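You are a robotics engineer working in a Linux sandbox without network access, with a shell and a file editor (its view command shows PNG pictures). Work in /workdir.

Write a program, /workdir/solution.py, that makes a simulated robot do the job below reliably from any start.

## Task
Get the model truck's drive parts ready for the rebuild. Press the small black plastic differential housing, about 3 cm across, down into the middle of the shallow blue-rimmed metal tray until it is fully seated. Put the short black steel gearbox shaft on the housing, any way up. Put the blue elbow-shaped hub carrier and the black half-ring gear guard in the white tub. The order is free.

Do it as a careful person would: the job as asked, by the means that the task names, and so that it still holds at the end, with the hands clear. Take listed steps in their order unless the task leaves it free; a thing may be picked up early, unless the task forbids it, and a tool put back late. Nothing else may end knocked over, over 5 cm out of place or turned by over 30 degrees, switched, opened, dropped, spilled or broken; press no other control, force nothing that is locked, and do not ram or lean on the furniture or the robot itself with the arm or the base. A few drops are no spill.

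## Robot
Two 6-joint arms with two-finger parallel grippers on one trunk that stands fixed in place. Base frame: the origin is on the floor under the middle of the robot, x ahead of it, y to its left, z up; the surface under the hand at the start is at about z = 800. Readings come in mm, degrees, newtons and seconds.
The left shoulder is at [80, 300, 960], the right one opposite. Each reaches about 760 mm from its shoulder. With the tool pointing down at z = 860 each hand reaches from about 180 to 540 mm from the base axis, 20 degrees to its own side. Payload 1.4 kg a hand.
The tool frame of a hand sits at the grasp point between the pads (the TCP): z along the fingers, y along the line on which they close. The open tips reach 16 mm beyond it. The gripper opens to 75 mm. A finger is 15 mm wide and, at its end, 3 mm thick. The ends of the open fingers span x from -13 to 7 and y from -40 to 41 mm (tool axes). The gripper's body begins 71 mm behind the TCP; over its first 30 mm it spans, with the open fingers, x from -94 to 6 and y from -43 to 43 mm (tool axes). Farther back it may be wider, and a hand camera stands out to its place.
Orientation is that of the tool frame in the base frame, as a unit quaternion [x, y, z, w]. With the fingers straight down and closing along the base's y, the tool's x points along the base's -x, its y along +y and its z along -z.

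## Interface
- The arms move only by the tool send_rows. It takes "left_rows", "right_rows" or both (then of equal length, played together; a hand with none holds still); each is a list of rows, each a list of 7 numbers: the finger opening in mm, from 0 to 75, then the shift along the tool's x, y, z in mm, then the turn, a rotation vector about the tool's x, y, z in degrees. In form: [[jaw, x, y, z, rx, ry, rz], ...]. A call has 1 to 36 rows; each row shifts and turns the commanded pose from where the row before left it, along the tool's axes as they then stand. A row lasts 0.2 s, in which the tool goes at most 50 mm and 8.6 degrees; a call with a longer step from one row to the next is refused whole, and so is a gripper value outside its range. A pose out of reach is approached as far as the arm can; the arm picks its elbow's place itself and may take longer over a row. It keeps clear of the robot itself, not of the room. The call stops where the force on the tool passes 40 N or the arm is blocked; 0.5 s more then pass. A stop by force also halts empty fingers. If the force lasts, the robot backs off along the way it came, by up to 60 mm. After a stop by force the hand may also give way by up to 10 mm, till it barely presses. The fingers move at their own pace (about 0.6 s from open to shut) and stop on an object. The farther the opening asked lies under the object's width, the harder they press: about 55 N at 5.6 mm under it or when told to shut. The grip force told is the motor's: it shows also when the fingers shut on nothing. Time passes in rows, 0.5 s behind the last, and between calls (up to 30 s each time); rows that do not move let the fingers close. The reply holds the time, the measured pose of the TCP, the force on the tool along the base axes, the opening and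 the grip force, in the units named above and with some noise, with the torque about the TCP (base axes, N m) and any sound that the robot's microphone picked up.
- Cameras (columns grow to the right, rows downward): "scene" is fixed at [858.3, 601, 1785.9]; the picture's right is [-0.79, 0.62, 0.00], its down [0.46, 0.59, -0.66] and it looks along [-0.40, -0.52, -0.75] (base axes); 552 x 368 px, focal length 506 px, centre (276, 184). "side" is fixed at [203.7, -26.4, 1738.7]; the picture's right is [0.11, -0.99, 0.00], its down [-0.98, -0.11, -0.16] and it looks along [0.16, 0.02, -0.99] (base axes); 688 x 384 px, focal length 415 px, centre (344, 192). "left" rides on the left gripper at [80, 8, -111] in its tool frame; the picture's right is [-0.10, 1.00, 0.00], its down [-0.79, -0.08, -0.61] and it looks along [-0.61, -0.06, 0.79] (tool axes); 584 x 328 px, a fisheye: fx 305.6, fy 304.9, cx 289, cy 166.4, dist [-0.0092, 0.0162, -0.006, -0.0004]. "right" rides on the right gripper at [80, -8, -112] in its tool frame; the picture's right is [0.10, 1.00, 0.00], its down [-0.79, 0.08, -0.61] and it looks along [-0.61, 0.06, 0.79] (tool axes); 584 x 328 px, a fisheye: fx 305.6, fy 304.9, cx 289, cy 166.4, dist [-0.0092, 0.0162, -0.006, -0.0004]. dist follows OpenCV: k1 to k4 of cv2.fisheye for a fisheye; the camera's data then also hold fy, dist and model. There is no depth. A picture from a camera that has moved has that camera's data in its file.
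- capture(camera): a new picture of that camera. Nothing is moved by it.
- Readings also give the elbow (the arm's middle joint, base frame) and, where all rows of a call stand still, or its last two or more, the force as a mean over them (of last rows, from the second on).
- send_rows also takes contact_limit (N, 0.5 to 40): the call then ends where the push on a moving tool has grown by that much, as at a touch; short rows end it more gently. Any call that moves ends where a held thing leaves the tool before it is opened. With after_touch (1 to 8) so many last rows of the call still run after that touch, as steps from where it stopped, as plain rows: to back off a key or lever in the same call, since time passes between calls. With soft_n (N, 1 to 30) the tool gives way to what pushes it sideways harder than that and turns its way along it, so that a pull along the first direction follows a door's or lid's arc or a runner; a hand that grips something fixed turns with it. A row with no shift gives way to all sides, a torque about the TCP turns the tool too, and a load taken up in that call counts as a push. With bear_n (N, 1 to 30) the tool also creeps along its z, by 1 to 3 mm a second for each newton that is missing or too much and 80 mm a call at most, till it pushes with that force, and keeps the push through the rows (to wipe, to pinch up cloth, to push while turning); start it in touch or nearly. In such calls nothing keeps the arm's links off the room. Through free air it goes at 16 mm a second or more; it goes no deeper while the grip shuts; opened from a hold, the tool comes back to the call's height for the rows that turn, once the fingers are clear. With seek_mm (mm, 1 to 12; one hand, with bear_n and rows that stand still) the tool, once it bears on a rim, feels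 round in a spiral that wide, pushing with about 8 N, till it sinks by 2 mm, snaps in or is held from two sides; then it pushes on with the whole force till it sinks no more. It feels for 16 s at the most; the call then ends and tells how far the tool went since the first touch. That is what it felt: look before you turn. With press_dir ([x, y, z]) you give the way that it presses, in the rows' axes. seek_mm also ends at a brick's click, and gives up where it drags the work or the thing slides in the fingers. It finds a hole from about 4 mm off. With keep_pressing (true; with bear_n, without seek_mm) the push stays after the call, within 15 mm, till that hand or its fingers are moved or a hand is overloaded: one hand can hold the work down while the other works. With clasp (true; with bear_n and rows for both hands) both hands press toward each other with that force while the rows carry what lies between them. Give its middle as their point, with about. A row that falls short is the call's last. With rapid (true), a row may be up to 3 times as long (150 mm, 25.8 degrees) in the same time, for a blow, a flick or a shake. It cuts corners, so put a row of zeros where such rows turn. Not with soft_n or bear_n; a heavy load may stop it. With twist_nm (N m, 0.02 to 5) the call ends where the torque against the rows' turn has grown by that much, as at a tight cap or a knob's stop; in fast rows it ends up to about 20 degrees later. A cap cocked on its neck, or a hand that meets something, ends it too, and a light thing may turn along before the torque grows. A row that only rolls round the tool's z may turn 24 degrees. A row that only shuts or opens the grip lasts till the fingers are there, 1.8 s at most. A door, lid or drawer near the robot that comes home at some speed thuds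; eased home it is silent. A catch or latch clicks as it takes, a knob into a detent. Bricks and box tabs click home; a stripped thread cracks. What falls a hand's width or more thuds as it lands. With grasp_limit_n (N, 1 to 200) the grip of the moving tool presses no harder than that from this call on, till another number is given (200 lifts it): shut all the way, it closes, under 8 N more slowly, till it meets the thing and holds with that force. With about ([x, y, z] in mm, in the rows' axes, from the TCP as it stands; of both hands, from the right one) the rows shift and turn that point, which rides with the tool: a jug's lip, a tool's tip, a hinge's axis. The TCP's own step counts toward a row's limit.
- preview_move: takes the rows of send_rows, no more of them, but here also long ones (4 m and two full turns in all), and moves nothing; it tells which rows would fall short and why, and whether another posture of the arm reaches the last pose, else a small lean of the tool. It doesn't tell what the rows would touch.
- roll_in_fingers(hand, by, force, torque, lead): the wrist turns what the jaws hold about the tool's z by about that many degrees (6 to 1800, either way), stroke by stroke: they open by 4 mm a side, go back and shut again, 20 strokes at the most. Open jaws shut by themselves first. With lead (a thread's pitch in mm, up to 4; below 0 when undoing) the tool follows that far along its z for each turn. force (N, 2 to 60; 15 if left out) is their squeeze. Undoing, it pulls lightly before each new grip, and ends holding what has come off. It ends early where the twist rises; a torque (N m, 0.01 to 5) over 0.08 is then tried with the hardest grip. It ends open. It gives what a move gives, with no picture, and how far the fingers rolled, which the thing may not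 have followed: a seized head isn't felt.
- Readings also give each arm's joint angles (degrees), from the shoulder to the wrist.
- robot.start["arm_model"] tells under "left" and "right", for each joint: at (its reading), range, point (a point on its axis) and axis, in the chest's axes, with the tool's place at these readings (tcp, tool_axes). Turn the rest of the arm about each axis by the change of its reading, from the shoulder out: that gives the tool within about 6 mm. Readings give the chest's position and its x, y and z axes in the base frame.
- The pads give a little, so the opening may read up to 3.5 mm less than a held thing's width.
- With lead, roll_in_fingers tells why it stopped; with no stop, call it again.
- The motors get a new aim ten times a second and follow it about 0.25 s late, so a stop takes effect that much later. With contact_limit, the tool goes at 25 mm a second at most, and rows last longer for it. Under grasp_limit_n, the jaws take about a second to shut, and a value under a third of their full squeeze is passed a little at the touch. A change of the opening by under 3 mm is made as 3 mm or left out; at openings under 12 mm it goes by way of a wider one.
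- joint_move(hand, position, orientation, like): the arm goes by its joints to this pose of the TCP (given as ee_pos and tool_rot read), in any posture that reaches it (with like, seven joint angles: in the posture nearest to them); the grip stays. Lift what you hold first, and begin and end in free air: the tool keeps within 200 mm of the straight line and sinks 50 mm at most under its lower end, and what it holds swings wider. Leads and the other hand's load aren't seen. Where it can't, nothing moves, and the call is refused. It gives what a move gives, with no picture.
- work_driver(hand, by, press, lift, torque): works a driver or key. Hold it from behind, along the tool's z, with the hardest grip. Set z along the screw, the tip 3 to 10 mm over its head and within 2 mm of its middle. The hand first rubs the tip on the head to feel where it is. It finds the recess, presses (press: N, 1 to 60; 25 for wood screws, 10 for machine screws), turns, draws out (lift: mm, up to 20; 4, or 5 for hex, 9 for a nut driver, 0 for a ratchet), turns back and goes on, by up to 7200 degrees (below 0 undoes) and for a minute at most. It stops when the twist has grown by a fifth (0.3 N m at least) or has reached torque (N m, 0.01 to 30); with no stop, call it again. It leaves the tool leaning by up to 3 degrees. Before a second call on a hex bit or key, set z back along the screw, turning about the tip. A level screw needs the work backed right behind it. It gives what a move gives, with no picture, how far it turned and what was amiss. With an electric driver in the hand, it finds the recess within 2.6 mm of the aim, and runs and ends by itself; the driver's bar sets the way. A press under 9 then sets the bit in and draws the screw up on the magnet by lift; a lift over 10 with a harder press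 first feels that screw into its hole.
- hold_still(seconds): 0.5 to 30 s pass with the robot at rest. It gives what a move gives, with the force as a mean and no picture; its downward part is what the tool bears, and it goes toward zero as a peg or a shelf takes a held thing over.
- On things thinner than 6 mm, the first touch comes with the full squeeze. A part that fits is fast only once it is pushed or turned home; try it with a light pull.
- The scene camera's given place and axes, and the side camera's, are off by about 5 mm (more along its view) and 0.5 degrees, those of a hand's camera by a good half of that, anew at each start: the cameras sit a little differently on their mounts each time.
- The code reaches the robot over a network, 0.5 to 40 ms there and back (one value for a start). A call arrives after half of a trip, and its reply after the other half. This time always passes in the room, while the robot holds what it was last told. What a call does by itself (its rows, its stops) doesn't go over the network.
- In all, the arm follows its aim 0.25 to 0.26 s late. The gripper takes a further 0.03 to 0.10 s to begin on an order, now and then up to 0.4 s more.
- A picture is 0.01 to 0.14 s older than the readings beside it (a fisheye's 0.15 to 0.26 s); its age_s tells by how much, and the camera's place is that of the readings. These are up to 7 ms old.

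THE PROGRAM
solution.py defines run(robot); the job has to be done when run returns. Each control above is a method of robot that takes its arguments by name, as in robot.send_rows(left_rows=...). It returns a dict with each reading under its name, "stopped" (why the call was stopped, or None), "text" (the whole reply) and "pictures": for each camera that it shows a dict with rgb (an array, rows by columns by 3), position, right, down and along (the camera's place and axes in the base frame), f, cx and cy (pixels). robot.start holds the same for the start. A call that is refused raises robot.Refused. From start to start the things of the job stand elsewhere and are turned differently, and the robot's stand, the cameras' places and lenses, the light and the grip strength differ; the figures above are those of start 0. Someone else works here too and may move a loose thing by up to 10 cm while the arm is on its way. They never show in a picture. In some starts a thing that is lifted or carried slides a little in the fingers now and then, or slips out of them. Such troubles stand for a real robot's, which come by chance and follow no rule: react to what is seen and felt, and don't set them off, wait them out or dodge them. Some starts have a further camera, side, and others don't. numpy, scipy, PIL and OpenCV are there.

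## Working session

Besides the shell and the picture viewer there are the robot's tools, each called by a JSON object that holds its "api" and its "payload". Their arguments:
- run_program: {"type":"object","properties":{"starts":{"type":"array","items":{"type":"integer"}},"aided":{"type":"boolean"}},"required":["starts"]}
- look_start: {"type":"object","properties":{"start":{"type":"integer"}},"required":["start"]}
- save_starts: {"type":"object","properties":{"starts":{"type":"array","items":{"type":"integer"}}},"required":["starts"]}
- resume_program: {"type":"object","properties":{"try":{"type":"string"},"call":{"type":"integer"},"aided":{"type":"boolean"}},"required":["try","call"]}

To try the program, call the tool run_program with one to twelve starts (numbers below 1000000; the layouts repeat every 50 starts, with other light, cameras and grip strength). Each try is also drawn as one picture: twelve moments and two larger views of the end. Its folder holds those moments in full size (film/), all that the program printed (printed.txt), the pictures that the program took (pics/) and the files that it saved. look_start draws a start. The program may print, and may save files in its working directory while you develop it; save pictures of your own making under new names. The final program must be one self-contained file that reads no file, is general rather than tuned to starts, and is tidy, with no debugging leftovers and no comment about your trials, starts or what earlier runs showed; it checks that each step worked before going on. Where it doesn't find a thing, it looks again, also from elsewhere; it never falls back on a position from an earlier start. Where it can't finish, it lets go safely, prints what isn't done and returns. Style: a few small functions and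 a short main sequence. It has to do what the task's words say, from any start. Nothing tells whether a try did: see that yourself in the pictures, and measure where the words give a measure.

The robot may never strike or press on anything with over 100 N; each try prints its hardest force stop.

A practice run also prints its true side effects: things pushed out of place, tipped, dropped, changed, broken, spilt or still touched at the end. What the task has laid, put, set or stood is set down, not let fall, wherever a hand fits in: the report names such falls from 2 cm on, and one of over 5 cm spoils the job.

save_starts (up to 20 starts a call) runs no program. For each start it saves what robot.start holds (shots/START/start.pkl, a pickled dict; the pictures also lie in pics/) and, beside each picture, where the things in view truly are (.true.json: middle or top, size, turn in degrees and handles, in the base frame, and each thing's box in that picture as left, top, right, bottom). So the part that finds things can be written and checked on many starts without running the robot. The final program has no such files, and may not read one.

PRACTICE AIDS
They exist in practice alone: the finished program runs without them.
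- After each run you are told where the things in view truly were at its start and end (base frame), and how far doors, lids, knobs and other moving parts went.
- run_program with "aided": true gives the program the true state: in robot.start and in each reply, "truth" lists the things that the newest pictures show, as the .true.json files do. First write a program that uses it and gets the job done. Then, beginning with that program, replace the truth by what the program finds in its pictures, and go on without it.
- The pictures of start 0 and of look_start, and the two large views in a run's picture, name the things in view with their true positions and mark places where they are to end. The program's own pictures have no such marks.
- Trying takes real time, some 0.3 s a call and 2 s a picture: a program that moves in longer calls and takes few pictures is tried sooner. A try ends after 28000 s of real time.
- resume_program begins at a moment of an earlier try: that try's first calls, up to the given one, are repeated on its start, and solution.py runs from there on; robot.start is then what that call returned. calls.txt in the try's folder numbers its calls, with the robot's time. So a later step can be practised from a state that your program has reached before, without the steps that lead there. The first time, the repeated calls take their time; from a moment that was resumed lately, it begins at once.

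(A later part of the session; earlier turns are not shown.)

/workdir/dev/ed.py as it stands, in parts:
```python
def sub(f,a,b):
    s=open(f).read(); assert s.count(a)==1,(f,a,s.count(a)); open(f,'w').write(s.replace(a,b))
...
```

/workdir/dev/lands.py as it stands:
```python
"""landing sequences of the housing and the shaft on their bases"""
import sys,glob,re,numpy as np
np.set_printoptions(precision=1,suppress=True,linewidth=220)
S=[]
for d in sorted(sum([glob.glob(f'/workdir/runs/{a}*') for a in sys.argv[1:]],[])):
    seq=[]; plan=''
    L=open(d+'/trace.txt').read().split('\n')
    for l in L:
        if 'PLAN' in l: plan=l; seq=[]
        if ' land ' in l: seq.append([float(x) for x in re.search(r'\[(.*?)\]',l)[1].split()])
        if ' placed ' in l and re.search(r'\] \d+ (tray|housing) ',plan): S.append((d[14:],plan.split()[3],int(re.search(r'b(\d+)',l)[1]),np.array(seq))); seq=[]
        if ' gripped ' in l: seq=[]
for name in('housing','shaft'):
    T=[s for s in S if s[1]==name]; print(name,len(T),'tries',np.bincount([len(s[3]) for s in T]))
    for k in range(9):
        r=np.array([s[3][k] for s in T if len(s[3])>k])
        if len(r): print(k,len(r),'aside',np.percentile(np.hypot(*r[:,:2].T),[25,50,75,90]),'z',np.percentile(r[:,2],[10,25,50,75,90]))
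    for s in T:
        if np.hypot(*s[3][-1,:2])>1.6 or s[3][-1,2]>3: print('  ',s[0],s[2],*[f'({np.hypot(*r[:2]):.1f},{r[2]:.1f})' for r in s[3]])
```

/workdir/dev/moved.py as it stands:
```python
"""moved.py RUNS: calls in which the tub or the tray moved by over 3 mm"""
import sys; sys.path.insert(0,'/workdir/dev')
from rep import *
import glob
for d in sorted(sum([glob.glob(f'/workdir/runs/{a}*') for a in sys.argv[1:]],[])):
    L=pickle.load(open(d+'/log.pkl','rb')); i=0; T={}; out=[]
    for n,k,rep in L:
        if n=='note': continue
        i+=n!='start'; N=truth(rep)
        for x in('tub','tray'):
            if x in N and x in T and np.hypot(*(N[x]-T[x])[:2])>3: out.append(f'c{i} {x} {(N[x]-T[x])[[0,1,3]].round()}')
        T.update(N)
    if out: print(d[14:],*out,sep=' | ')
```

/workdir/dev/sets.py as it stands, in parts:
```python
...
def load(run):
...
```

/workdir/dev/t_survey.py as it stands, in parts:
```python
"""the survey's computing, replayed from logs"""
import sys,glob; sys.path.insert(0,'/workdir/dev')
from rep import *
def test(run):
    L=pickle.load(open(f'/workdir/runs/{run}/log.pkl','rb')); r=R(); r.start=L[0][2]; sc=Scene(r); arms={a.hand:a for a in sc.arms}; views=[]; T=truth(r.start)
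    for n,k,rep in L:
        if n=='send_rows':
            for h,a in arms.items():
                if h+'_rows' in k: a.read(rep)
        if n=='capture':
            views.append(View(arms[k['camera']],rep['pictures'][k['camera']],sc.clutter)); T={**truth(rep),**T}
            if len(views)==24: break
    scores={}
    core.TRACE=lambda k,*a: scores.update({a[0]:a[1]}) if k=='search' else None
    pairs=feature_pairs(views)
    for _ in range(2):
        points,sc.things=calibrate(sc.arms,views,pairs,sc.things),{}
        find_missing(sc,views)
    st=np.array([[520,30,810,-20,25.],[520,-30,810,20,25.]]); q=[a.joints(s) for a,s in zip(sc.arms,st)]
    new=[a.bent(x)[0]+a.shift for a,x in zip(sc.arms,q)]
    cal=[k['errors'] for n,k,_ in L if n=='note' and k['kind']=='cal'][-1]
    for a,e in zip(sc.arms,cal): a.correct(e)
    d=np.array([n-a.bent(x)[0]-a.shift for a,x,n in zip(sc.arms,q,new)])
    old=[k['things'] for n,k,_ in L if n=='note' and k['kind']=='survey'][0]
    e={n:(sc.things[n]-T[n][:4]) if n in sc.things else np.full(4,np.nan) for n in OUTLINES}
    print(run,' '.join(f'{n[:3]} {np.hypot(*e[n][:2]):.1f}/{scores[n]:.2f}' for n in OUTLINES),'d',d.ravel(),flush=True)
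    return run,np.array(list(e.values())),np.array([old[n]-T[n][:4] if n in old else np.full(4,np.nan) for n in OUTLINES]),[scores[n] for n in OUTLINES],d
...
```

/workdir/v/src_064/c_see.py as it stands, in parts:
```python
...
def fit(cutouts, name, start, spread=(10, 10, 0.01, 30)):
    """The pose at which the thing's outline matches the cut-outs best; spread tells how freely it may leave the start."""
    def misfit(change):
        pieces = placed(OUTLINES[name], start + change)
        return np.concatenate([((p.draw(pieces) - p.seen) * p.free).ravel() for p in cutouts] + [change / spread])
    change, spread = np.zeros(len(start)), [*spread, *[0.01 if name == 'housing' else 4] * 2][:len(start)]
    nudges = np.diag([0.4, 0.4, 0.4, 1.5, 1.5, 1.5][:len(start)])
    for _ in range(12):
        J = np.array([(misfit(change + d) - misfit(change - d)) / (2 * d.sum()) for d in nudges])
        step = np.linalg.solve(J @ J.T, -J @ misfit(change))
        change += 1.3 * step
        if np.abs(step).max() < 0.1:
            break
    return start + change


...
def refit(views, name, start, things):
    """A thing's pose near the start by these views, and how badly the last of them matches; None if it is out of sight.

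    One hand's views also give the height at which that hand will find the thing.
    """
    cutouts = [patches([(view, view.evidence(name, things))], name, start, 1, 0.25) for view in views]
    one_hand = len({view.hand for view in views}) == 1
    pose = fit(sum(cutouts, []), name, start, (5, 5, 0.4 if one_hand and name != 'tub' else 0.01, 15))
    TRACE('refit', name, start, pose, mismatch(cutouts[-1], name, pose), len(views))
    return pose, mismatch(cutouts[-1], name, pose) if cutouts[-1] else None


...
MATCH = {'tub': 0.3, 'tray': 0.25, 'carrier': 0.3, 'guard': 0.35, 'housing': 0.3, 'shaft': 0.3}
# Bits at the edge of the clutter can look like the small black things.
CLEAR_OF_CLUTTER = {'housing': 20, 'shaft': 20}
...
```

```bash
cd /workdir && python - <<'E'
import sys,glob; sys.path.insert(0,'/workdir/dev')
from rep import *
D=[]
for d in sorted(sum([glob.glob(f'/workdir/runs/{a}*') for a in ('061','062','064')],[])):
    L=pickle.load(open(d+'/log.pkl','rb'))
    D+=[k['pose'][3]-k['start'][3] for n,k,_ in L if n=='note' and k['kind']=='refit' and k['name']=='tub']
print(len(D),np.percentile(np.abs(D),[25,50,75,90,100]))
from ed import *
sub(C,"""    change, spread = np.zeros(len(start)), [*spread, *[0.01 if name == 'housing' else 4] * 2][:len(start)]
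    nudges = np.diag([0.4, 0.4, 0.4, 1.5, 1.5, 1.5][:len(start)])
""","""    change, spread = np.zeros(len(start)), np.minimum([*spread, 4, 4], STEADY.get(name, np.inf))[:len(start)]
    nudges = np.diag([0.4, 0.4, 0.4, 1.5, 1.5, 1.5][:len(start)])
""")
sub(C,"(5, 5, 0.4 if one_hand and name != 'tub' else 0.01, 15))","(5, 5, 0.4 if one_hand else 0.01, 15))")
sub(C,"# Bits at the edge","""# The round tub shows no turn, and a tumbled housing rests only in its few known ways.
STEADY = {'tub': (10, 10, 0.01, 0.01, 4, 4), 'housing': (10, 10, 1, 30, 0.01, 0.01)}
# Bits at the edge""")
E
python dev/build.py; grep -n "^def fit" -A14 src/c_see.py; cat dev/t_survey.py | head -30
```

```text
200 [ 1.5  3.3  5.8  8.5 16.3]
163:def fit(cutouts, name, start, spread=(10, 10, 0.01, 30)):
164-    """The pose at which the thing's outline matches the cut-outs best; spread tells how freely it may leave the start."""
165-    def misfit(change):
166-        pieces = placed(OUTLINES[name], start + change)
167-        return np.concatenate([((p.draw(pieces) - p.seen) * p.free).ravel() for p in cutouts] + [change / spread])
168-    change, spread = np.zeros(len(start)), np.minimum([*spread, 4, 4], STEADY.get(name, np.inf))[:len(start)]
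169-    nudges = np.diag([0.4, 0.4, 0.4, 1.5, 1.5, 1.5][:len(start)])
170-    for _ in range(12):
171-        J = np.array([(misfit(change + d) - misfit(change - d)) / (2 * d.sum()) for d in nudges])
172-        step = np.linalg.solve(J @ J.T, -J @ misfit(change))
173-        change += 1.3 * step
174-        if np.abs(step).max() < 0.1:
175-            break
176-    return start + change
177-
"""the survey's computing, replayed from logs"""
import sys,glob; sys.path.insert(0,'/workdir/dev')
from rep import *
def test(run):
    L=pickle.load(open(f'/workdir/runs/{run}/log.pkl','rb')); r=R(); r.start=L[0][2]; sc=Scene(r); arms={a.hand:a for a in sc.arms}; views=[]; T=truth(r.start)
    for n,k,rep in L:
        if n=='send_rows':
            for h,a in arms.items():
                if h+'_rows' in k: a.read(rep)
        if n=='capture':
            views.append(View(arms[k['camera']],rep['pictures'][k['camera']],sc.clutter)); T={**truth(rep),**T}
            if len(views)==24: break
    scores={}
    core.TRACE=lambda k,*a: scores.update({a[0]:a[1]}) if k=='search' else None
    pairs=feature_pairs(views)
    for _ in range(2):
        points,sc.things=calibrate(sc.arms,views,pairs,sc.things),{}
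        find_missing(sc,views)
    st=np.array([[520,30,810,-20,25.],[520,-30,810,20,25.]]); q=[a.joints(s) for a,s in zip(sc.arms,st)]
    new=[a.bent(x)[0]+a.shift for a,x in zip(sc.arms,q)]
    cal=[k['errors'] for n,k,_ in L if n=='note' and k['kind']=='cal'][-1]
    for a,e in zip(sc.arms,cal): a.correct(e)
    d=np.array([n-a.bent(x)[0]-a.shift for a,x,n in zip(sc.arms,q,new)])
    old=[k['things'] for n,k,_ in L if n=='note' and k['kind']=='survey'][0]
    e={n:(sc.things[n]-T[n][:4]) if n in sc.things else np.full(4,np.nan) for n in OUTLINES}
    print(run,' '.join(f'{n[:3]} {np.hypot(*e[n][:2]):.1f}/{scores[n]:.2f}' for n in OUTLINES),'d',d.ravel(),flush=True)
    return run,np.array(list(e.values())),np.array([old[n]-T[n][:4] if n in old else np.full(4,np.nan) for n in OUTLINES]),[scores[n] for n in OUTLINES],d
pickle.dump([test(r) for r in sys.argv[2:]],open(f'/workdir/v/survey_{sys.argv[1]}.pkl','wb'))
```

```bash
cd /workdir && rm -rf v/src_065; cp -r src v/src_065; cat solution.py
```

```text
import sys; sys.path.insert(0,'/workdir/dev'); from wrap import run as run
```

{"api": "run_program", "payload": {"starts": [116,102,121,122,123,124,125,126,128,129], "aided": true}}

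```text
start 116: the program ran to its end; ended at 411 s after 177 calls; force stops 0; side effects: none; picture: runs/065_start116/film.png
truly, at the start (base frame, mm): differential housing middle [308.0, 239.0, 806.0], turned 14.0 degrees; blue parts tray top [496.0, 80.0, 802.0], turned 59.0 degrees; gearbox shaft middle [426.0, 18.0, 805.0], turned -167.0 degrees; blue hub carrier middle [309.0, -32.0, 808.0], turned 5.0 degrees; screw tub middle [526.0, -45.0, 834.0], turned -99.0 degrees; gear guard middle [466.0, 179.0, 810.0], turned -147.0 degrees; swollen battery pack middle [525.0, -250.0, 815.0], turned -85.0 degrees; wire offcut middle [530.0, 315.0, 804.0], turned -90.0 degrees; wire offcut middle [570.0, 296.0, 804.0], turned -90.0 degrees; front right wheel hub middle [517.0, 459.0, 854.0], turned to 0.0 degrees (shut 0.0, open 360.0); outer pack socket middle [576.0, 358.0, 806.0], turned -16.0 degrees; black battery lead middle [593.0, 436.0, 852.0]; red battery lead middle [599.0, 434.0, 853.0]; blue parts tray middle [492.0, 80.0, 806.0], turned 79.0 degrees; open tin of tip tinner middle [645.0, -265.0, 805.0], turned -90.0 degrees; wide wedge shim middle [631.0, 393.0, 804.0], turned -90.0 degrees
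truly, at the end (base frame, mm): differential housing middle [496.0, 79.0, 808.0], turned 28.0 degrees; blue parts tray top [495.0, 80.0, 802.0], turned 59.0 degrees; gearbox shaft middle [499.0, 78.0, 819.0], turned -133.0 degrees; blue hub carrier middle [511.0, -40.0, 818.0], turned -15.0 degrees; screw tub middle [517.0, -48.0, 834.0], turned -97.0 degrees; gear guard middle [535.0, -48.0, 813.0], turned -135.0 degrees; front right wheel hub middle [517.0, 459.0, 854.0], turned to 0.0 degrees (shut 0.0, open 360.0); 8 mm socket screw middle [515.0, 374.0, 804.0], turned -90.0 degrees; wire offcut middle [530.0, 315.0, 804.0], turned -90.0 degrees; swollen battery pack middle [525.0, -250.0, 815.0], turned -85.0 degrees; black battery lead middle [593.0, 436.0, 852.0]; outer pack socket middle [576.0, 358.0, 806.0], turned -16.0 degrees; red battery lead middle [599.0, 434.0, 853.0]; wire offcut middle [570.0, 296.0, 804.0], turned -90.0 degrees; black power lead middle [594.0, 534.0, 873.0]; red power lead middle [599.0, 527.0, 877.0]
truly, parts that move: front right wheel hub turns from 0 (shut) to 360 (open) degrees: 0 at the start, 0 to 0 on the way, 0 at the end; steering wheel turns from -35 (shut) to 35 (open) degrees: -0 at the start, -0 to -0 on the way, -0 at the end; transmitter power switch slides from 0 (shut) to 8 (open) mm: 0 at the start, 0 to 0 on the way, 0 at the end; throttle trigger slides from 0 (shut) to 12 (open) mm: -0 at the start, -0 to -0 on the way, -0 at the end; outer battery door turns from 0 (shut) to 90 (open) degrees: 90 at the start, 90 to 90 on the way, 90 at the end

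start 102: the program ran to its end; ended at 422 s after 170 calls; force stops 0; side effects: none; picture: runs/065_start102/film.png
truly, at the start (base frame, mm): differential housing middle [356.0, 207.0, 806.0], turned 151.0 degrees; blue parts tray top [489.0, 49.0, 802.0], turned 144.0 degrees; gearbox shaft middle [249.0, -86.0, 805.0], turned 48.0 degrees; blue hub carrier middle [219.0, 28.0, 808.0], turned 137.0 degrees; screw tub middle [492.0, -93.0, 834.0], turned 52.0 degrees; gear guard middle [567.0, 177.0, 810.0], turned 97.0 degrees; swollen battery pack middle [525.0, -300.0, 815.0], turned -85.0 degrees; wire offcut middle [530.0, 265.0, 804.0], turned -90.0 degrees; front right wheel hub middle [517.0, 409.0, 854.0], turned to 0.0 degrees (shut 0.0, open 360.0); outer pack socket middle [576.0, 308.0, 806.0], turned -16.0 degrees; wire offcut middle [570.0, 246.0, 804.0], turned -90.0 degrees; black battery lead middle [593.0, 386.0, 852.0]; red battery lead middle [599.0, 384.0, 853.0]; slanted shim middle [625.0, 360.0, 804.0], turned -108.0 degrees; wide wedge shim middle [631.0, 343.0, 804.0], turned -90.0 degrees; wire offcut middle [512.0, 511.0, 804.0], turned -90.0 degrees
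truly, at the end (base frame, mm): differential housing middle [489.0, 49.0, 808.0], turned -102.0 degrees; blue parts tray top [489.0, 49.0, 802.0], turned 144.0 degrees; gearbox shaft middle [485.0, 47.0, 819.0], turned 95.0 degrees; blue hub carrier middle [516.0, -97.0, 812.0], turned -18.0 degrees; screw tub middle [493.0, -93.0, 834.0], turned 53.0 degrees; gear guard middle [498.0, -74.0, 813.0], turned 36.0 degrees; front right wheel hub middle [517.0, 409.0, 854.0], turned to 0.0 degrees (shut 0.0, open 360.0); 8 mm socket screw middle [515.0, 324.0, 804.0], turned -90.0 degrees; swollen battery pack middle [525.0, -300.0, 815.0], turned -85.0 degrees; wire offcut middle [530.0, 265.0, 804.0], turned -90.0 degrees; black battery lead middle [593.0, 386.0, 852.0]; red battery lead middle [599.0, 384.0, 853.0]; black power lead middle [594.0, 484.0, 873.0]; red power lead middle [599.0, 477.0, 877.0]; outer pack socket middle [576.0, 308.0, 806.0], turned -16.0 degrees; red power lead middle [607.0, 506.0, 884.0]
truly, parts that move: front right wheel hub turns from 0 (shut) to 360 (open) degrees: 0 at the start, 0 to 0 on the way, 0 at the end; steering wheel turns from -35 (shut) to 35 (open) degrees: -0 at the start, -0 to -0 on the way, -0 at the end; transmitter power switch slides from 0 (shut) to 8 (open) mm: 0 at the start, 0 to 0 on the way, 0 at the end; outer battery door turns from 0 (shut) to 90 (open) degrees: 90 at the start, 90 to 90 on the way, 90 at the end; throttle trigger slides from 0 (shut) to 12 (open) mm: -0 at the start, -0 to -0 on the way, -0 at the end

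start 121: the program ran to its end; ended at 469 s after 198 calls; force stops 0; side effects: none; picture: runs/065_start121/film.png
truly, at the start (base frame, mm): differential housing middle [457.0, 139.0, 806.0], turned -74.0 degrees; blue parts tray top [491.0, 13.0, 802.0], turned -16.0 degrees; gearbox shaft middle [376.0, -148.0, 805.0], turned 149.0 degrees; blue hub carrier middle [252.0, 81.0, 808.0], turned -158.0 degrees; screw tub middle [506.0, -87.0, 834.0], turned -88.0 degrees; gear guard middle [579.0, 215.0, 810.0], turned 143.0 degrees; swollen battery pack middle [525.0, -250.0, 815.0], turned -85.0 degrees; wire offcut middle [530.0, 315.0, 804.0], turned -90.0 degrees; 8 mm socket screw middle [515.0, 374.0, 804.0], turned -90.0 degrees; wire offcut middle [570.0, 296.0, 804.0], turned -90.0 degrees; front right wheel hub middle [517.0, 459.0, 854.0], turned to 0.0 degrees (shut 0.0, open 360.0); outer pack socket middle [576.0, 358.0, 806.0], turned -16.0 degrees; black battery lead middle [593.0, 436.0, 852.0]; red battery lead middle [599.0, 434.0, 853.0]; open tin of tip tinner middle [645.0, -265.0, 805.0], turned -90.0 degrees; wide wedge shim middle [631.0, 393.0, 804.0], turned -90.0 degrees
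truly, at the end (base frame, mm): differential housing middle [491.0, 14.0, 808.0], turned 129.0 degrees; blue parts tray top [490.0, 13.0, 802.0], turned -16.0 degrees; gearbox shaft middle [490.0, 17.0, 819.0], turned -23.0 degrees; blue hub carrier middle [496.0, -88.0, 821.0], turned 73.0 degrees; screw tub middle [506.0, -88.0, 834.0], turned -88.0 degrees; gear guard middle [526.0, -89.0, 813.0], turned 48.0 degrees; front right wheel hub middle [517.0, 459.0, 854.0], turned to 0.0 degrees (shut 0.0, open 360.0); wire offcut middle [530.0, 315.0, 804.0], turned -90.0 degrees; swollen battery pack middle [525.0, -250.0, 815.0], turned -85.0 degrees; black battery lead middle [593.0, 436.0, 852.0]; outer pack socket middle [576.0, 358.0, 806.0], turned -16.0 degrees; red battery lead middle [599.0, 434.0, 853.0]; wire offcut middle [570.0, 296.0, 804.0], turned -90.0 degrees; black power lead middle [594.0, 534.0, 873.0]; red power lead middle [599.0, 527.0, 877.0]; red power lead middle [607.0, 556.0, 884.0]
truly, parts that move: front right wheel hub turns from 0 (shut) to 360 (open) degrees: 0 at the start, 0 to 0 on the way, 0 at the end; steering wheel turns from -35 (shut) to 35 (open) degrees: -0 at the start, -0 to -0 on the way, -0 at the end; transmitter power switch slides from 0 (shut) to 8 (open) mm: 0 at the start, 0 to 0 on the way, 0 at the end; throttle trigger slides from 0 (shut) to 12 (open) mm: -0 at the start, -0 to -0 on the way, -0 at the end

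start 122: the program ran to its end; ended at 408 s after 174 calls; force stops 0; side effects: none; picture: runs/065_start122/film.png
truly, at the start (base frame, mm): differential housing middle [424.0, 262.0, 806.0], turned -71.0 degrees; blue parts tray top [563.0, 101.0, 802.0], turned 128.0 degrees; gearbox shaft middle [356.0, -91.0, 805.0], turned 94.0 degrees; blue hub carrier middle [308.0, 72.0, 808.0], turned 13.0 degrees; screw tub middle [517.0, -86.0, 834.0], turned 12.0 degrees; gear guard middle [628.0, 211.0, 810.0], turned 47.0 degrees; swollen battery pack middle [575.0, -250.0, 815.0], turned -85.0 degrees; wire offcut middle [580.0, 315.0, 804.0], turned -90.0 degrees; front right wheel hub middle [567.0, 459.0, 854.0], turned to 0.0 degrees (shut 0.0, open 360.0); outer pack socket middle [626.0, 358.0, 806.0], turned -16.0 degrees; blue parts tray middle [562.0, 98.0, 806.0], turned 148.0 degrees; black battery lead middle [643.0, 436.0, 852.0]; red battery lead middle [649.0, 434.0, 853.0]; open tin of tip tinner middle [695.0, -265.0, 805.0], turned -90.0 degrees; slanted shim middle [675.0, 410.0, 804.0], turned -108.0 degrees; wide wedge shim middle [681.0, 393.0, 804.0], turned -90.0 degrees
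truly, at the end (base frame, mm): differential housing middle [562.0, 104.0, 808.0], turned -105.0 degrees; blue parts tray top [562.0, 104.0, 802.0], turned 127.0 degrees; gearbox shaft middle [557.0, 101.0, 819.0], turned 88.0 degrees; blue hub carrier middle [497.0, -87.0, 812.0], turned -75.0 degrees; screw tub middle [517.0, -86.0, 834.0], turned 12.0 degrees; gear guard middle [537.0, -86.0, 813.0], turned 41.0 degrees; front right wheel hub middle [567.0, 459.0, 854.0], turned to 0.0 degrees (shut 0.0, open 360.0); 8 mm socket screw middle [565.0, 374.0, 804.0], turned -90.0 degrees; wire offcut middle [580.0, 315.0, 804.0], turned -90.0 degrees; swollen battery pack middle [575.0, -250.0, 815.0], turned -85.0 degrees; outer pack socket middle [626.0, 358.0, 806.0], turned -16.0 degrees; black battery lead middle [643.0, 436.0, 852.0]; wire offcut middle [620.0, 296.0, 804.0], turned -90.0 degrees; red battery lead middle [649.0, 434.0, 853.0]; black power lead middle [644.0, 534.0, 873.0]; red power lead middle [649.0, 527.0, 877.0]
truly, parts that move: front right wheel hub turns from 0 (shut) to 360 (open) degrees: 0 at the start, 0 to 0 on the way, 0 at the end; steering wheel turns from -35 (shut) to 35 (open) degrees: -0 at the start, -0 to -0 on the way, -0 at the end; transmitter power switch slides from 0 (shut) to 8 (open) mm: 0 at the start, 0 to 0 on the way, 0 at the end; throttle trigger slides from 0 (shut) to 12 (open) mm: -0 at the start, -0 to -0 on the way, -0 at the end; front outer door latch turns from 0 (shut) to 90 (open) degrees: 0 at the start, 0 to 0 on the way, 0 at the end

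start 123: the program ran to its end; ended at 439 s after 189 calls; force stops 0; side effects: none; picture: runs/065_start123/film.png
truly, at the start (base frame, mm): differential housing middle [267.0, 35.0, 806.0], turned 21.0 degrees; blue parts tray top [540.0, -2.0, 802.0], turned -122.0 degrees; gearbox shaft middle [430.0, -85.0, 805.0], turned -33.0 degrees; blue hub carrier middle [265.0, -41.0, 808.0], turned 44.0 degrees; screw tub middle [479.0, -186.0, 834.0], turned -166.0 degrees; gear guard middle [508.0, 122.0, 810.0], turned 145.0 degrees; front right wheel hub middle [517.0, 359.0, 854.0], turned to 0.0 degrees (shut 0.0, open 360.0); 8 mm socket screw middle [515.0, 274.0, 804.0], turned -90.0 degrees; swollen battery pack middle [525.0, -350.0, 815.0], turned -85.0 degrees; wire offcut middle [530.0, 215.0, 804.0], turned -90.0 degrees; outer pack socket middle [576.0, 258.0, 806.0], turned -16.0 degrees; black battery lead middle [593.0, 336.0, 852.0]; red battery lead middle [599.0, 334.0, 853.0]; wire offcut middle [570.0, 196.0, 804.0], turned -90.0 degrees; wire offcut middle [512.0, 461.0, 804.0], turned -90.0 degrees; black power lead middle [594.0, 434.0, 873.0]
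truly, at the end (base frame, mm): differential housing middle [541.0, -1.0, 808.0], turned -155.0 degrees; blue parts tray top [541.0, -2.0, 802.0], turned -122.0 degrees; gearbox shaft middle [538.0, -1.0, 819.0], turned 43.0 degrees; blue hub carrier middle [458.0, -191.0, 812.0], turned 7.0 degrees; screw tub middle [479.0, -186.0, 834.0], turned -166.0 degrees; gear guard middle [495.0, -175.0, 813.0], turned 102.0 degrees; front right wheel hub middle [517.0, 359.0, 854.0], turned to 0.0 degrees (shut 0.0, open 360.0); swollen battery pack middle [525.0, -350.0, 815.0], turned -85.0 degrees; black power lead middle [594.0, 434.0, 873.0]; red power lead middle [599.0, 427.0, 877.0]; black battery lead middle [593.0, 336.0, 852.0]; outer battery door middle [566.0, 507.0, 818.0], turned to 90.0 degrees (shut 0.0, open 90.0); red battery lead middle [599.0, 334.0, 853.0]; red power lead middle [607.0, 456.0, 884.0]; black power lead middle [603.0, 466.0, 876.0]; blue motor lead middle [596.0, 497.0, 877.0]
truly, parts that move: front right wheel hub turns from 0 (shut) to 360 (open) degrees: 0 at the start, 0 to 0 on the way, 0 at the end; steering wheel turns from -35 (shut) to 35 (open) degrees: -0 at the start, -0 to -0 on the way, -0 at the end; outer battery door turns from 0 (shut) to 90 (open) degrees: 90 at the start, 90 to 90 on the way, 90 at the end; transmitter power switch slides from 0 (shut) to 8 (open) mm: 0 at the start, 0 to 0 on the way, 0 at the end; throttle trigger slides from 0 (shut) to 12 (open) mm: -0 at the start, -0 to -0 on the way, -0 at the end; front outer door latch turns from 0 (shut) to 90 (open) degrees: 0 at the start, 0 to 0 on the way, 0 at the end

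start 124: the program ran to its end; ended at 512 s after 209 calls; force stops 0; side effects: none; picture: runs/065_start124/film.png
truly, at the start (base frame, mm): differential housing middle [435.0, 11.0, 806.0], turned -37.0 degrees; blue parts tray top [578.0, 23.0, 802.0], turned 55.0 degrees; gearbox shaft middle [291.0, -68.0, 805.0], turned 155.0 degrees; blue hub carrier middle [347.0, -29.0, 808.0], turned 100.0 degrees; screw tub middle [565.0, -147.0, 834.0], turned 177.0 degrees; gear guard middle [511.0, 161.0, 810.0], turned -62.0 degrees; swollen battery pack middle [575.0, -300.0, 815.0], turned -85.0 degrees; front right wheel hub middle [567.0, 409.0, 854.0], turned to 0.0 degrees (shut 0.0, open 360.0); wire offcut middle [580.0, 265.0, 804.0], turned -90.0 degrees; outer pack socket middle [626.0, 308.0, 806.0], turned -16.0 degrees; wire offcut middle [620.0, 246.0, 804.0], turned -90.0 degrees; black battery lead middle [643.0, 386.0, 852.0]; red battery lead middle [649.0, 384.0, 853.0]; wire offcut middle [562.0, 511.0, 804.0], turned -90.0 degrees; slanted shim middle [675.0, 360.0, 804.0], turned -108.0 degrees; wide wedge shim middle [681.0, 343.0, 804.0], turned -90.0 degrees
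truly, at the end (base frame, mm): differential housing middle [581.0, 22.0, 808.0], turned 23.0 degrees; blue parts tray top [580.0, 24.0, 802.0], turned 55.0 degrees; gearbox shaft middle [585.0, 21.0, 819.0], turned -138.0 degrees; blue hub carrier middle [565.0, -125.0, 812.0], turned 77.0 degrees; screw tub middle [565.0, -147.0, 834.0], turned 177.0 degrees; gear guard middle [581.0, -160.0, 813.0], turned -62.0 degrees; front right wheel hub middle [567.0, 409.0, 854.0], turned to 0.0 degrees (shut 0.0, open 360.0); swollen battery pack middle [575.0, -300.0, 815.0], turned -85.0 degrees; wire offcut middle [580.0, 265.0, 804.0], turned -90.0 degrees; black battery lead middle [643.0, 386.0, 852.0]; red battery lead middle [649.0, 384.0, 853.0]; black power lead middle [644.0, 484.0, 873.0]; outer pack socket middle [626.0, 308.0, 806.0], turned -16.0 degrees; red power lead middle [649.0, 477.0, 877.0]; front outer door latch middle [642.0, 497.0, 869.0], turned to 0.0 degrees (shut 0.0, open 90.0); wire offcut middle [620.0, 246.0, 804.0], turned -90.0 degrees
truly, parts that move: front right wheel hub turns from 0 (shut) to 360 (open) degrees: 0 at the start, 0 to 0 on the way, 0 at the end; steering wheel turns from -35 (shut) to 35 (open) degrees: -0 at the start, -0 to -0 on the way, -0 at the end; front outer door latch turns from 0 (shut) to 90 (open) degrees: 0 at the start, 0 to 0 on the way, 0 at the end; outer battery door turns from 0 (shut) to 90 (open) degrees: 90 at the start, 90 to 90 on the way, 90 at the end; transmitter power switch slides from 0 (shut) to 8 (open) mm: 0 at the start, 0 to 0 on the way, 0 at the end; throttle trigger slides from 0 (shut) to 12 (open) mm: -0 at the start, -0 to -0 on the way, -0 at the end

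start 125: the program ran to its end; ended at 434 s after 186 calls; force stops 0; side effects: none; picture: runs/065_start125/film.png
truly, at the start (base frame, mm): differential housing middle [352.0, 171.0, 806.0], turned 137.0 degrees; blue parts tray top [615.0, 69.0, 802.0], turned 102.0 degrees; gearbox shaft middle [403.0, 101.0, 805.0], turned 76.0 degrees; blue hub carrier middle [358.0, -42.0, 808.0], turned 56.0 degrees; screw tub middle [571.0, -91.0, 834.0], turned -109.0 degrees; gear guard middle [621.0, 195.0, 810.0], turned 175.0 degrees; swollen battery pack middle [575.0, -250.0, 815.0], turned -85.0 degrees; wire offcut middle [580.0, 315.0, 804.0], turned -90.0 degrees; front right wheel hub middle [567.0, 459.0, 854.0], turned to 0.0 degrees (shut 0.0, open 360.0); wire offcut middle [620.0, 296.0, 804.0], turned -90.0 degrees; outer pack socket middle [626.0, 358.0, 806.0], turned -16.0 degrees; black battery lead middle [643.0, 436.0, 852.0]; balance plug middle [608.0, 488.0, 847.0], turned -90.0 degrees; red battery lead middle [649.0, 434.0, 853.0]; slanted shim middle [675.0, 410.0, 804.0], turned -108.0 degrees; open tin of tip tinner middle [695.0, -265.0, 805.0], turned -90.0 degrees
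truly, at the end (base frame, mm): differential housing middle [619.0, 67.0, 808.0], turned -132.0 degrees; blue parts tray top [617.0, 69.0, 802.0], turned 102.0 degrees; gearbox shaft middle [614.0, 66.0, 819.0], turned 69.0 degrees; blue hub carrier middle [598.0, -82.0, 812.0], turned 3.0 degrees; screw tub middle [571.0, -91.0, 834.0], turned -109.0 degrees; gear guard middle [558.0, -79.0, 813.0], turned 114.0 degrees; front right wheel hub middle [567.0, 459.0, 854.0], turned to 0.0 degrees (shut 0.0, open 360.0); wire offcut middle [580.0, 315.0, 804.0], turned -90.0 degrees; balance plug middle [608.0, 488.0, 847.0], turned -90.0 degrees; swollen battery pack middle [575.0, -250.0, 815.0], turned -85.0 degrees; wire offcut middle [562.0, 561.0, 804.0], turned -90.0 degrees; outer pack socket middle [626.0, 358.0, 806.0], turned -16.0 degrees; black battery lead middle [643.0, 436.0, 852.0]; wire offcut middle [620.0, 296.0, 804.0], turned -90.0 degrees; red battery lead middle [649.0, 434.0, 853.0]; black power lead middle [644.0, 534.0, 873.0]
truly, parts that move: front right wheel hub turns from 0 (shut) to 360 (open) degrees: 0 at the start, 0 to 0 on the way, 0 at the end; steering wheel turns from -35 (shut) to 35 (open) degrees: -0 at the start, -0 to -0 on the way, -0 at the end; transmitter power switch slides from 0 (shut) to 8 (open) mm: 0 at the start, 0 to 0 on the way, 0 at the end; throttle trigger slides from 0 (shut) to 12 (open) mm: -0 at the start, -0 to -0 on the way, -0 at the end; front outer door latch turns from 0 (shut) to 90 (open) degrees: 0 at the start, 0 to 0 on the way, 0 at the end

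start 126: the program ran to its end; ended at 396 s after 175 calls; force stops 0; side effects: none; picture: runs/065_start126/film.png
truly, at the start (base frame, mm): differential housing middle [398.0, -20.0, 806.0], turned 21.0 degrees; blue parts tray top [625.0, 109.0, 802.0], turned 61.0 degrees; gearbox shaft middle [348.0, 35.0, 805.0], turned 126.0 degrees; blue hub carrier middle [459.0, -5.0, 808.0], turned 97.0 degrees; screw tub middle [532.0, -121.0, 834.0], turned 90.0 degrees; gear guard middle [533.0, 74.0, 810.0], turned 54.0 degrees; 8 mm socket screw middle [565.0, 324.0, 804.0], turned -90.0 degrees; swollen battery pack middle [575.0, -300.0, 815.0], turned -85.0 degrees; front right wheel hub middle [567.0, 409.0, 854.0], turned to 0.0 degrees (shut 0.0, open 360.0); wire offcut middle [580.0, 265.0, 804.0], turned -90.0 degrees; outer pack socket middle [626.0, 308.0, 806.0], turned -16.0 degrees; wire offcut middle [620.0, 246.0, 804.0], turned -90.0 degrees; black battery lead middle [643.0, 386.0, 852.0]; red battery lead middle [649.0, 384.0, 853.0]; wire offcut middle [562.0, 511.0, 804.0], turned -90.0 degrees; slanted shim middle [675.0, 360.0, 804.0], turned -108.0 degrees
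truly, at the end (base frame, mm): differential housing middle [624.0, 108.0, 808.0], turned 30.0 degrees; blue parts tray top [622.0, 111.0, 802.0], turned 61.0 degrees; gearbox shaft middle [626.0, 110.0, 820.0], turned -129.0 degrees; blue hub carrier middle [519.0, -116.0, 820.0], turned 74.0 degrees; screw tub middle [533.0, -121.0, 834.0], turned 90.0 degrees; gear guard middle [552.0, -120.0, 813.0], turned 32.0 degrees; front right wheel hub middle [567.0, 409.0, 854.0], turned to 0.0 degrees (shut 0.0, open 360.0); 8 mm socket screw middle [565.0, 324.0, 804.0], turned -90.0 degrees; swollen battery pack middle [575.0, -300.0, 815.0], turned -85.0 degrees; wire offcut middle [580.0, 265.0, 804.0], turned -90.0 degrees; black battery lead middle [643.0, 386.0, 852.0]; red battery lead middle [649.0, 384.0, 853.0]; outer pack socket middle [626.0, 308.0, 806.0], turned -16.0 degrees; red power lead middle [649.0, 477.0, 877.0]; wire offcut middle [620.0, 246.0, 804.0], turned -90.0 degrees; red power lead middle [657.0, 506.0, 884.0]
truly, parts that move: front right wheel hub turns from 0 (shut) to 360 (open) degrees: 0 at the start, 0 to 0 on the way, 0 at the end; steering wheel turns from -35 (shut) to 35 (open) degrees: -0 at the start, -0 to -0 on the way, -0 at the end; transmitter power switch slides from 0 (shut) to 8 (open) mm: 0 at the start, 0 to 0 on the way, 0 at the end; outer battery door turns from 0 (shut) to 90 (open) degrees: 90 at the start, 90 to 90 on the way, 90 at the end; throttle trigger slides from 0 (shut) to 12 (open) mm: -0 at the start, -0 to -0 on the way, -0 at the end

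start 128: the program ran to its end; ended at 479 s after 214 calls; force stops 0; side effects: none; picture: runs/065_start128/film.png
truly, at the start (base frame, mm): differential housing middle [424.0, 107.0, 806.0], turned 17.0 degrees; blue parts tray top [568.0, 12.0, 802.0], turned 117.0 degrees; gearbox shaft middle [372.0, -133.0, 805.0], turned 47.0 degrees; blue hub carrier middle [452.0, -68.0, 808.0], turned -15.0 degrees; screw tub middle [596.0, -184.0, 834.0], turned 111.0 degrees; gear guard middle [670.0, 33.0, 810.0], turned -45.0 degrees; front right wheel hub middle [617.0, 359.0, 854.0], turned to 0.0 degrees (shut 0.0, open 360.0); swollen battery pack middle [625.0, -350.0, 815.0], turned -85.0 degrees; wire offcut middle [630.0, 215.0, 804.0], turned -90.0 degrees; outer pack socket middle [676.0, 258.0, 806.0], turned -16.0 degrees; black battery lead middle [693.0, 336.0, 852.0]; red battery lead middle [699.0, 334.0, 853.0]; black power lead middle [694.0, 434.0, 873.0]; red power lead middle [699.0, 427.0, 877.0]; slanted shim middle [725.0, 310.0, 804.0], turned -108.0 degrees; bullet connector middle [652.0, 525.0, 859.0], turned -90.0 degrees
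truly, at the end (base frame, mm): differential housing middle [569.0, 10.0, 808.0], turned 61.0 degrees; blue parts tray top [568.0, 12.0, 802.0], turned 117.0 degrees; gearbox shaft middle [570.0, 11.0, 820.0], turned -100.0 degrees; blue hub carrier middle [603.0, -166.0, 820.0], turned -72.0 degrees; screw tub middle [596.0, -184.0, 834.0], turned 111.0 degrees; gear guard middle [610.0, -200.0, 813.0], turned -57.0 degrees; swollen battery pack middle [625.0, -350.0, 815.0], turned -85.0 degrees; 8 mm socket screw middle [615.0, 274.0, 804.0], turned -90.0 degrees; wire offcut middle [630.0, 215.0, 804.0], turned -90.0 degrees; black power lead middle [694.0, 434.0, 873.0]; outer battery door middle [666.0, 507.0, 818.0], turned to 90.0 degrees (shut 0.0, open 90.0); red power lead middle [699.0, 427.0, 877.0]; black battery lead middle [693.0, 336.0, 852.0]; parts list middle [609.0, 620.0, 803.0], its own corners [[577.0, 651.0, 802.0], [574.0, 593.0, 802.0], [641.0, 589.0, 802.0], [644.0, 647.0, 802.0]], 100% lying open; red battery lead middle [699.0, 334.0, 853.0]; blue motor lead middle [696.0, 497.0, 877.0]
truly, parts that move: front right wheel hub turns from 0 (shut) to 360 (open) degrees: 0 at the start, 0 to 0 on the way, 0 at the end; steering wheel turns from -35 (shut) to 35 (open) degrees: -0 at the start, -0 to -0 on the way, -0 at the end; outer battery door turns from 0 (shut) to 90 (open) degrees: 90 at the start, 90 to 90 on the way, 90 at the end; front outer door latch turns from 0 (shut) to 90 (open) degrees: 0 at the start, 0 to 0 on the way, 0 at the end; throttle trigger slides from 0 (shut) to 12 (open) mm: -0 at the start, -0 to -0 on the way, -0 at the end; transmitter power switch slides from 0 (shut) to 8 (open) mm: 0 at the start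, 0 to 0 on the way, 0 at the end

start 129: the program ran to its end; ended at 460 s after 195 calls; force stops 0; side effects: none; picture: runs/065_start129/film.png
truly, at the start (base frame, mm): differential housing middle [346.0, 71.0, 806.0], turned 176.0 degrees; blue parts tray top [542.0, 35.0, 802.0], turned 75.0 degrees; gearbox shaft middle [363.0, -56.0, 805.0], turned -135.0 degrees; blue hub carrier middle [233.0, 35.0, 808.0], turned -23.0 degrees; screw tub middle [483.0, -122.0, 834.0], turned -104.0 degrees; gear guard middle [546.0, 127.0, 810.0], turned 41.0 degrees; swollen battery pack middle [525.0, -300.0, 815.0], turned -85.0 degrees; 8 mm socket screw middle [515.0, 324.0, 804.0], turned -90.0 degrees; wire offcut middle [530.0, 265.0, 804.0], turned -90.0 degrees; front right wheel hub middle [517.0, 409.0, 854.0], turned to 0.0 degrees (shut 0.0, open 360.0); outer pack socket middle [576.0, 308.0, 806.0], turned -16.0 degrees; wire offcut middle [570.0, 246.0, 804.0], turned -90.0 degrees; balance plug middle [558.0, 438.0, 847.0], turned -90.0 degrees; black battery lead middle [593.0, 386.0, 852.0]; red battery lead middle [599.0, 384.0, 853.0]; slanted shim middle [625.0, 360.0, 804.0], turned -108.0 degrees
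truly, at the end (base frame, mm): differential housing middle [542.0, 35.0, 808.0], turned -149.0 degrees; blue parts tray top [542.0, 35.0, 802.0], turned 75.0 degrees; gearbox shaft middle [540.0, 35.0, 819.0], turned 49.0 degrees; blue hub carrier middle [482.0, -110.0, 814.0], turned -104.0 degrees; screw tub middle [483.0, -122.0, 834.0], turned -104.0 degrees; gear guard middle [489.0, -137.0, 813.0], turned -3.0 degrees; front right wheel hub middle [517.0, 409.0, 854.0], turned to 0.0 degrees (shut 0.0, open 360.0); swollen battery pack middle [525.0, -300.0, 815.0], turned -85.0 degrees; balance plug middle [558.0, 438.0, 847.0], turned -90.0 degrees; wire offcut middle [530.0, 265.0, 804.0], turned -90.0 degrees; black battery lead middle [593.0, 386.0, 852.0]; red battery lead middle [599.0, 384.0, 853.0]; black power lead middle [594.0, 484.0, 873.0]; red power lead middle [599.0, 477.0, 877.0]; front outer door latch middle [592.0, 497.0, 869.0], turned to 0.0 degrees (shut 0.0, open 90.0); outer pack socket middle [576.0, 308.0, 806.0], turned -16.0 degrees
truly, parts that move: front right wheel hub turns from 0 (shut) to 360 (open) degrees: 0 at the start, 0 to 0 on the way, 0 at the end; steering wheel turns from -35 (shut) to 35 (open) degrees: -0 at the start, -0 to -0 on the way, -0 at the end; transmitter power switch slides from 0 (shut) to 8 (open) mm: 0 at the start, 0 to 0 on the way, 0 at the end; front outer door latch turns from 0 (shut) to 90 (open) degrees: 0 at the start, 0 to 0 on the way, 0 at the end; throttle trigger slides from 0 (shut) to 12 (open) mm: -0 at the start, -0 to -0 on the way, -0 at the end
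```

```bash
cd /workdir; python dev/brief.py 065; python dev/moved.py 065; python dev/lands.py 064 065;  sed -e 's/  */ /g' runs/065_start116/trace.txt | cut -c1-150 | sed -n 2,30p | grep -v refit
```

```text
065_start102: | b58>b35 g | b99>b66 c | b114>b50 P16 h(0.0,0.0,2) | b73>b42 s(4.4,-1.3,10) seat0.37 t421
065_start116: BAD(c56 guard 1.33) <the guard is not where it was> | b84>b33 g | b107>b42 <right arm: out of reach> | b122>b48 P18 h(-0.3,-1.4,2) | b75>b63 s(3.2,-0.8,11) seat0.42 t411
065_start121: | b42>b41 g | b71>b48 c | b75>b43 P15 h(0.7,1.2,2) | b97>b69 s- | b70>b30 s(3.0,0.6,11) seat0.21 t469
065_start122: | b53>b33 g | b62>b37 c | b100>b44 P13 h(0.0,0.0,2) | b44>b35 s(5.8,-0.7,10) seat0.35 t408
065_start123: | b44>b106 g | b91>b63 c | b81>b69 h- | b97>b43 P10 h(-0.8,-0.5,2) | b49>b48 s(2.8,0.3,11) seat0.38 t439
065_start124: | b71>b90 g BAD(c72 guard 1.38) <the guard is not where it was> 0 | b49>b43 g | b96>b35 c | b79>b44 P8 h(-1.1,-2.0,2) | b102>b50 s(4.1,-0.2,11) seat0.47 t512
065_start125: | b48>b89 g | b69>b38 g | b109>b39 c | b115>b36 P8 h(-2.4,-1.5,2) | b107>b39 s(5.1,-0.0,11) seat0.35 t433
065_start126: | b31>b70 g | b63>b59 c | b90>b39 P8 h(-1.3,-1.8,2) | b90>b34 s(1.5,1.7,13) seat0.48 t396
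065_start128: | b34>b109 g | b77>b39 g | b85>b35 c | b115>b38 P10 h(-2.2,0.0,2) BAD(c158 shaft 1.24) <the shaft is not where it was> | b103>b77 s- | b76>b41 s(1.3,-0.1,13) seat0.34 t479
065_start129: | b78>b40 g | b84>b71 c | b110>b44 P12 h(0.0,0.0,2) | b82>b69 s- | b88>b49 s(2.0,-0.3,11) seat0.37 t460
065_start116 | c110 tub [-9. -3.  2.]
065_start122 | c134 tray [-1.  3. -1.]
065_start126 | c125 tray [-3.  2.  0.]
housing 21 tries [ 0 14  4  2  0  1]
0 21 aside [0.6 1.  1.6 2.3] z [-1.8 -0.2  0.9  1.7  2. ]
1 7 aside [0.6 0.9 2.1 3.6] z [-1.9 -1.   0.   0.3  0.8]
2 3 aside [1.1 1.2 1.4 1.6] z [-0.1 -0.1  0.   0.7  1. ]
3 1 aside [2.1 2.1 2.1 2.1] z [1.3 1.3 1.3 1.3 1.3]
4 1 aside [0.9 0.9 0.9 0.9] z [0.6 0.6 0.6 0.6 0.6]
shaft 20 tries [ 0 11  7  0  2]
0 20 aside [0.6 0.8 1.4 1.7] z [-0.2  0.1  0.7  1.9  2.1]
1 9 aside [1.  1.2 1.4 2. ] z [-0.7 -0.5  0.2  0.4  2. ]
2 2 aside [2.4 2.7 3.1 3.2] z [0.4 1.1 2.2 3.4 4.1]
3 2 aside [1.1 1.2 1.2 1.3] z [0.2 0.2 0.4 0.5 0.6]
c50 p23 PLAN guard 2.3 left [-15.1 -5.7 13. 450. 4. ] 27 tub [ 0. -18. 6. 240.]
the guard is not where it was
c61 p27 search guard 0.08 [532.4 187.3 800. 575.8] err [-1.6 2.3 -0. -0.2] tilt 0
c61 p27 PLAN guard 2.9 left [ 22.9 1. 13. 110. 4. ] 27 tub [ 18. 6. 6. 220.]
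c68 p29 land [ 1.5 -1.2 1.7]
c69 p29 gripped b84 4.6 [ 1.9 -0.6] [ 5.5 -3.4 -0.1 -6.3] tilt 2
c70 p29 lifted 4.6 [ 4.8 -3.4 -1.8 -6.4] tilt 2
c70 p29 PLAN guard 2.4 left [ 22.3 2.8 12.4 110. 4.6] 27 tub [ 18. 6. 6. 220.]
c77 p31 land [ 2.4 -2.9 4.5]
c78 p31 land [ 1.1 -1.7 0.2]
c78 p31 placed b33 4.6 [ 3.3 -2.6 -2.2 -7.2] tilt 2
c81 p31 released guard rel [ -6.9 18.1 4. -52. ] tilt 0.0
c88 p33 in tub guard 2560.066
c88 p33 PLAN carrier 6.4 right [-7. 13. 8. 90. 24.] 27 tub [ 0. 0. 12. 0.]
c96 p35 land [-0.1 0.5 0.4]
c97 p35 gripped b107 25.3 [ 0.5 -1. ] [ 1.9 -2. -0.2 2.5] tilt 0
c98 p35 lifted 25.3 [ 1.9 -0.9 -0.8 2.5] tilt 1
c98 p35 PLAN carrier 6.1 right [-7. 13.5 7. 90. 25.3] 27 tub [ 0. 0. 12. 0.]
```

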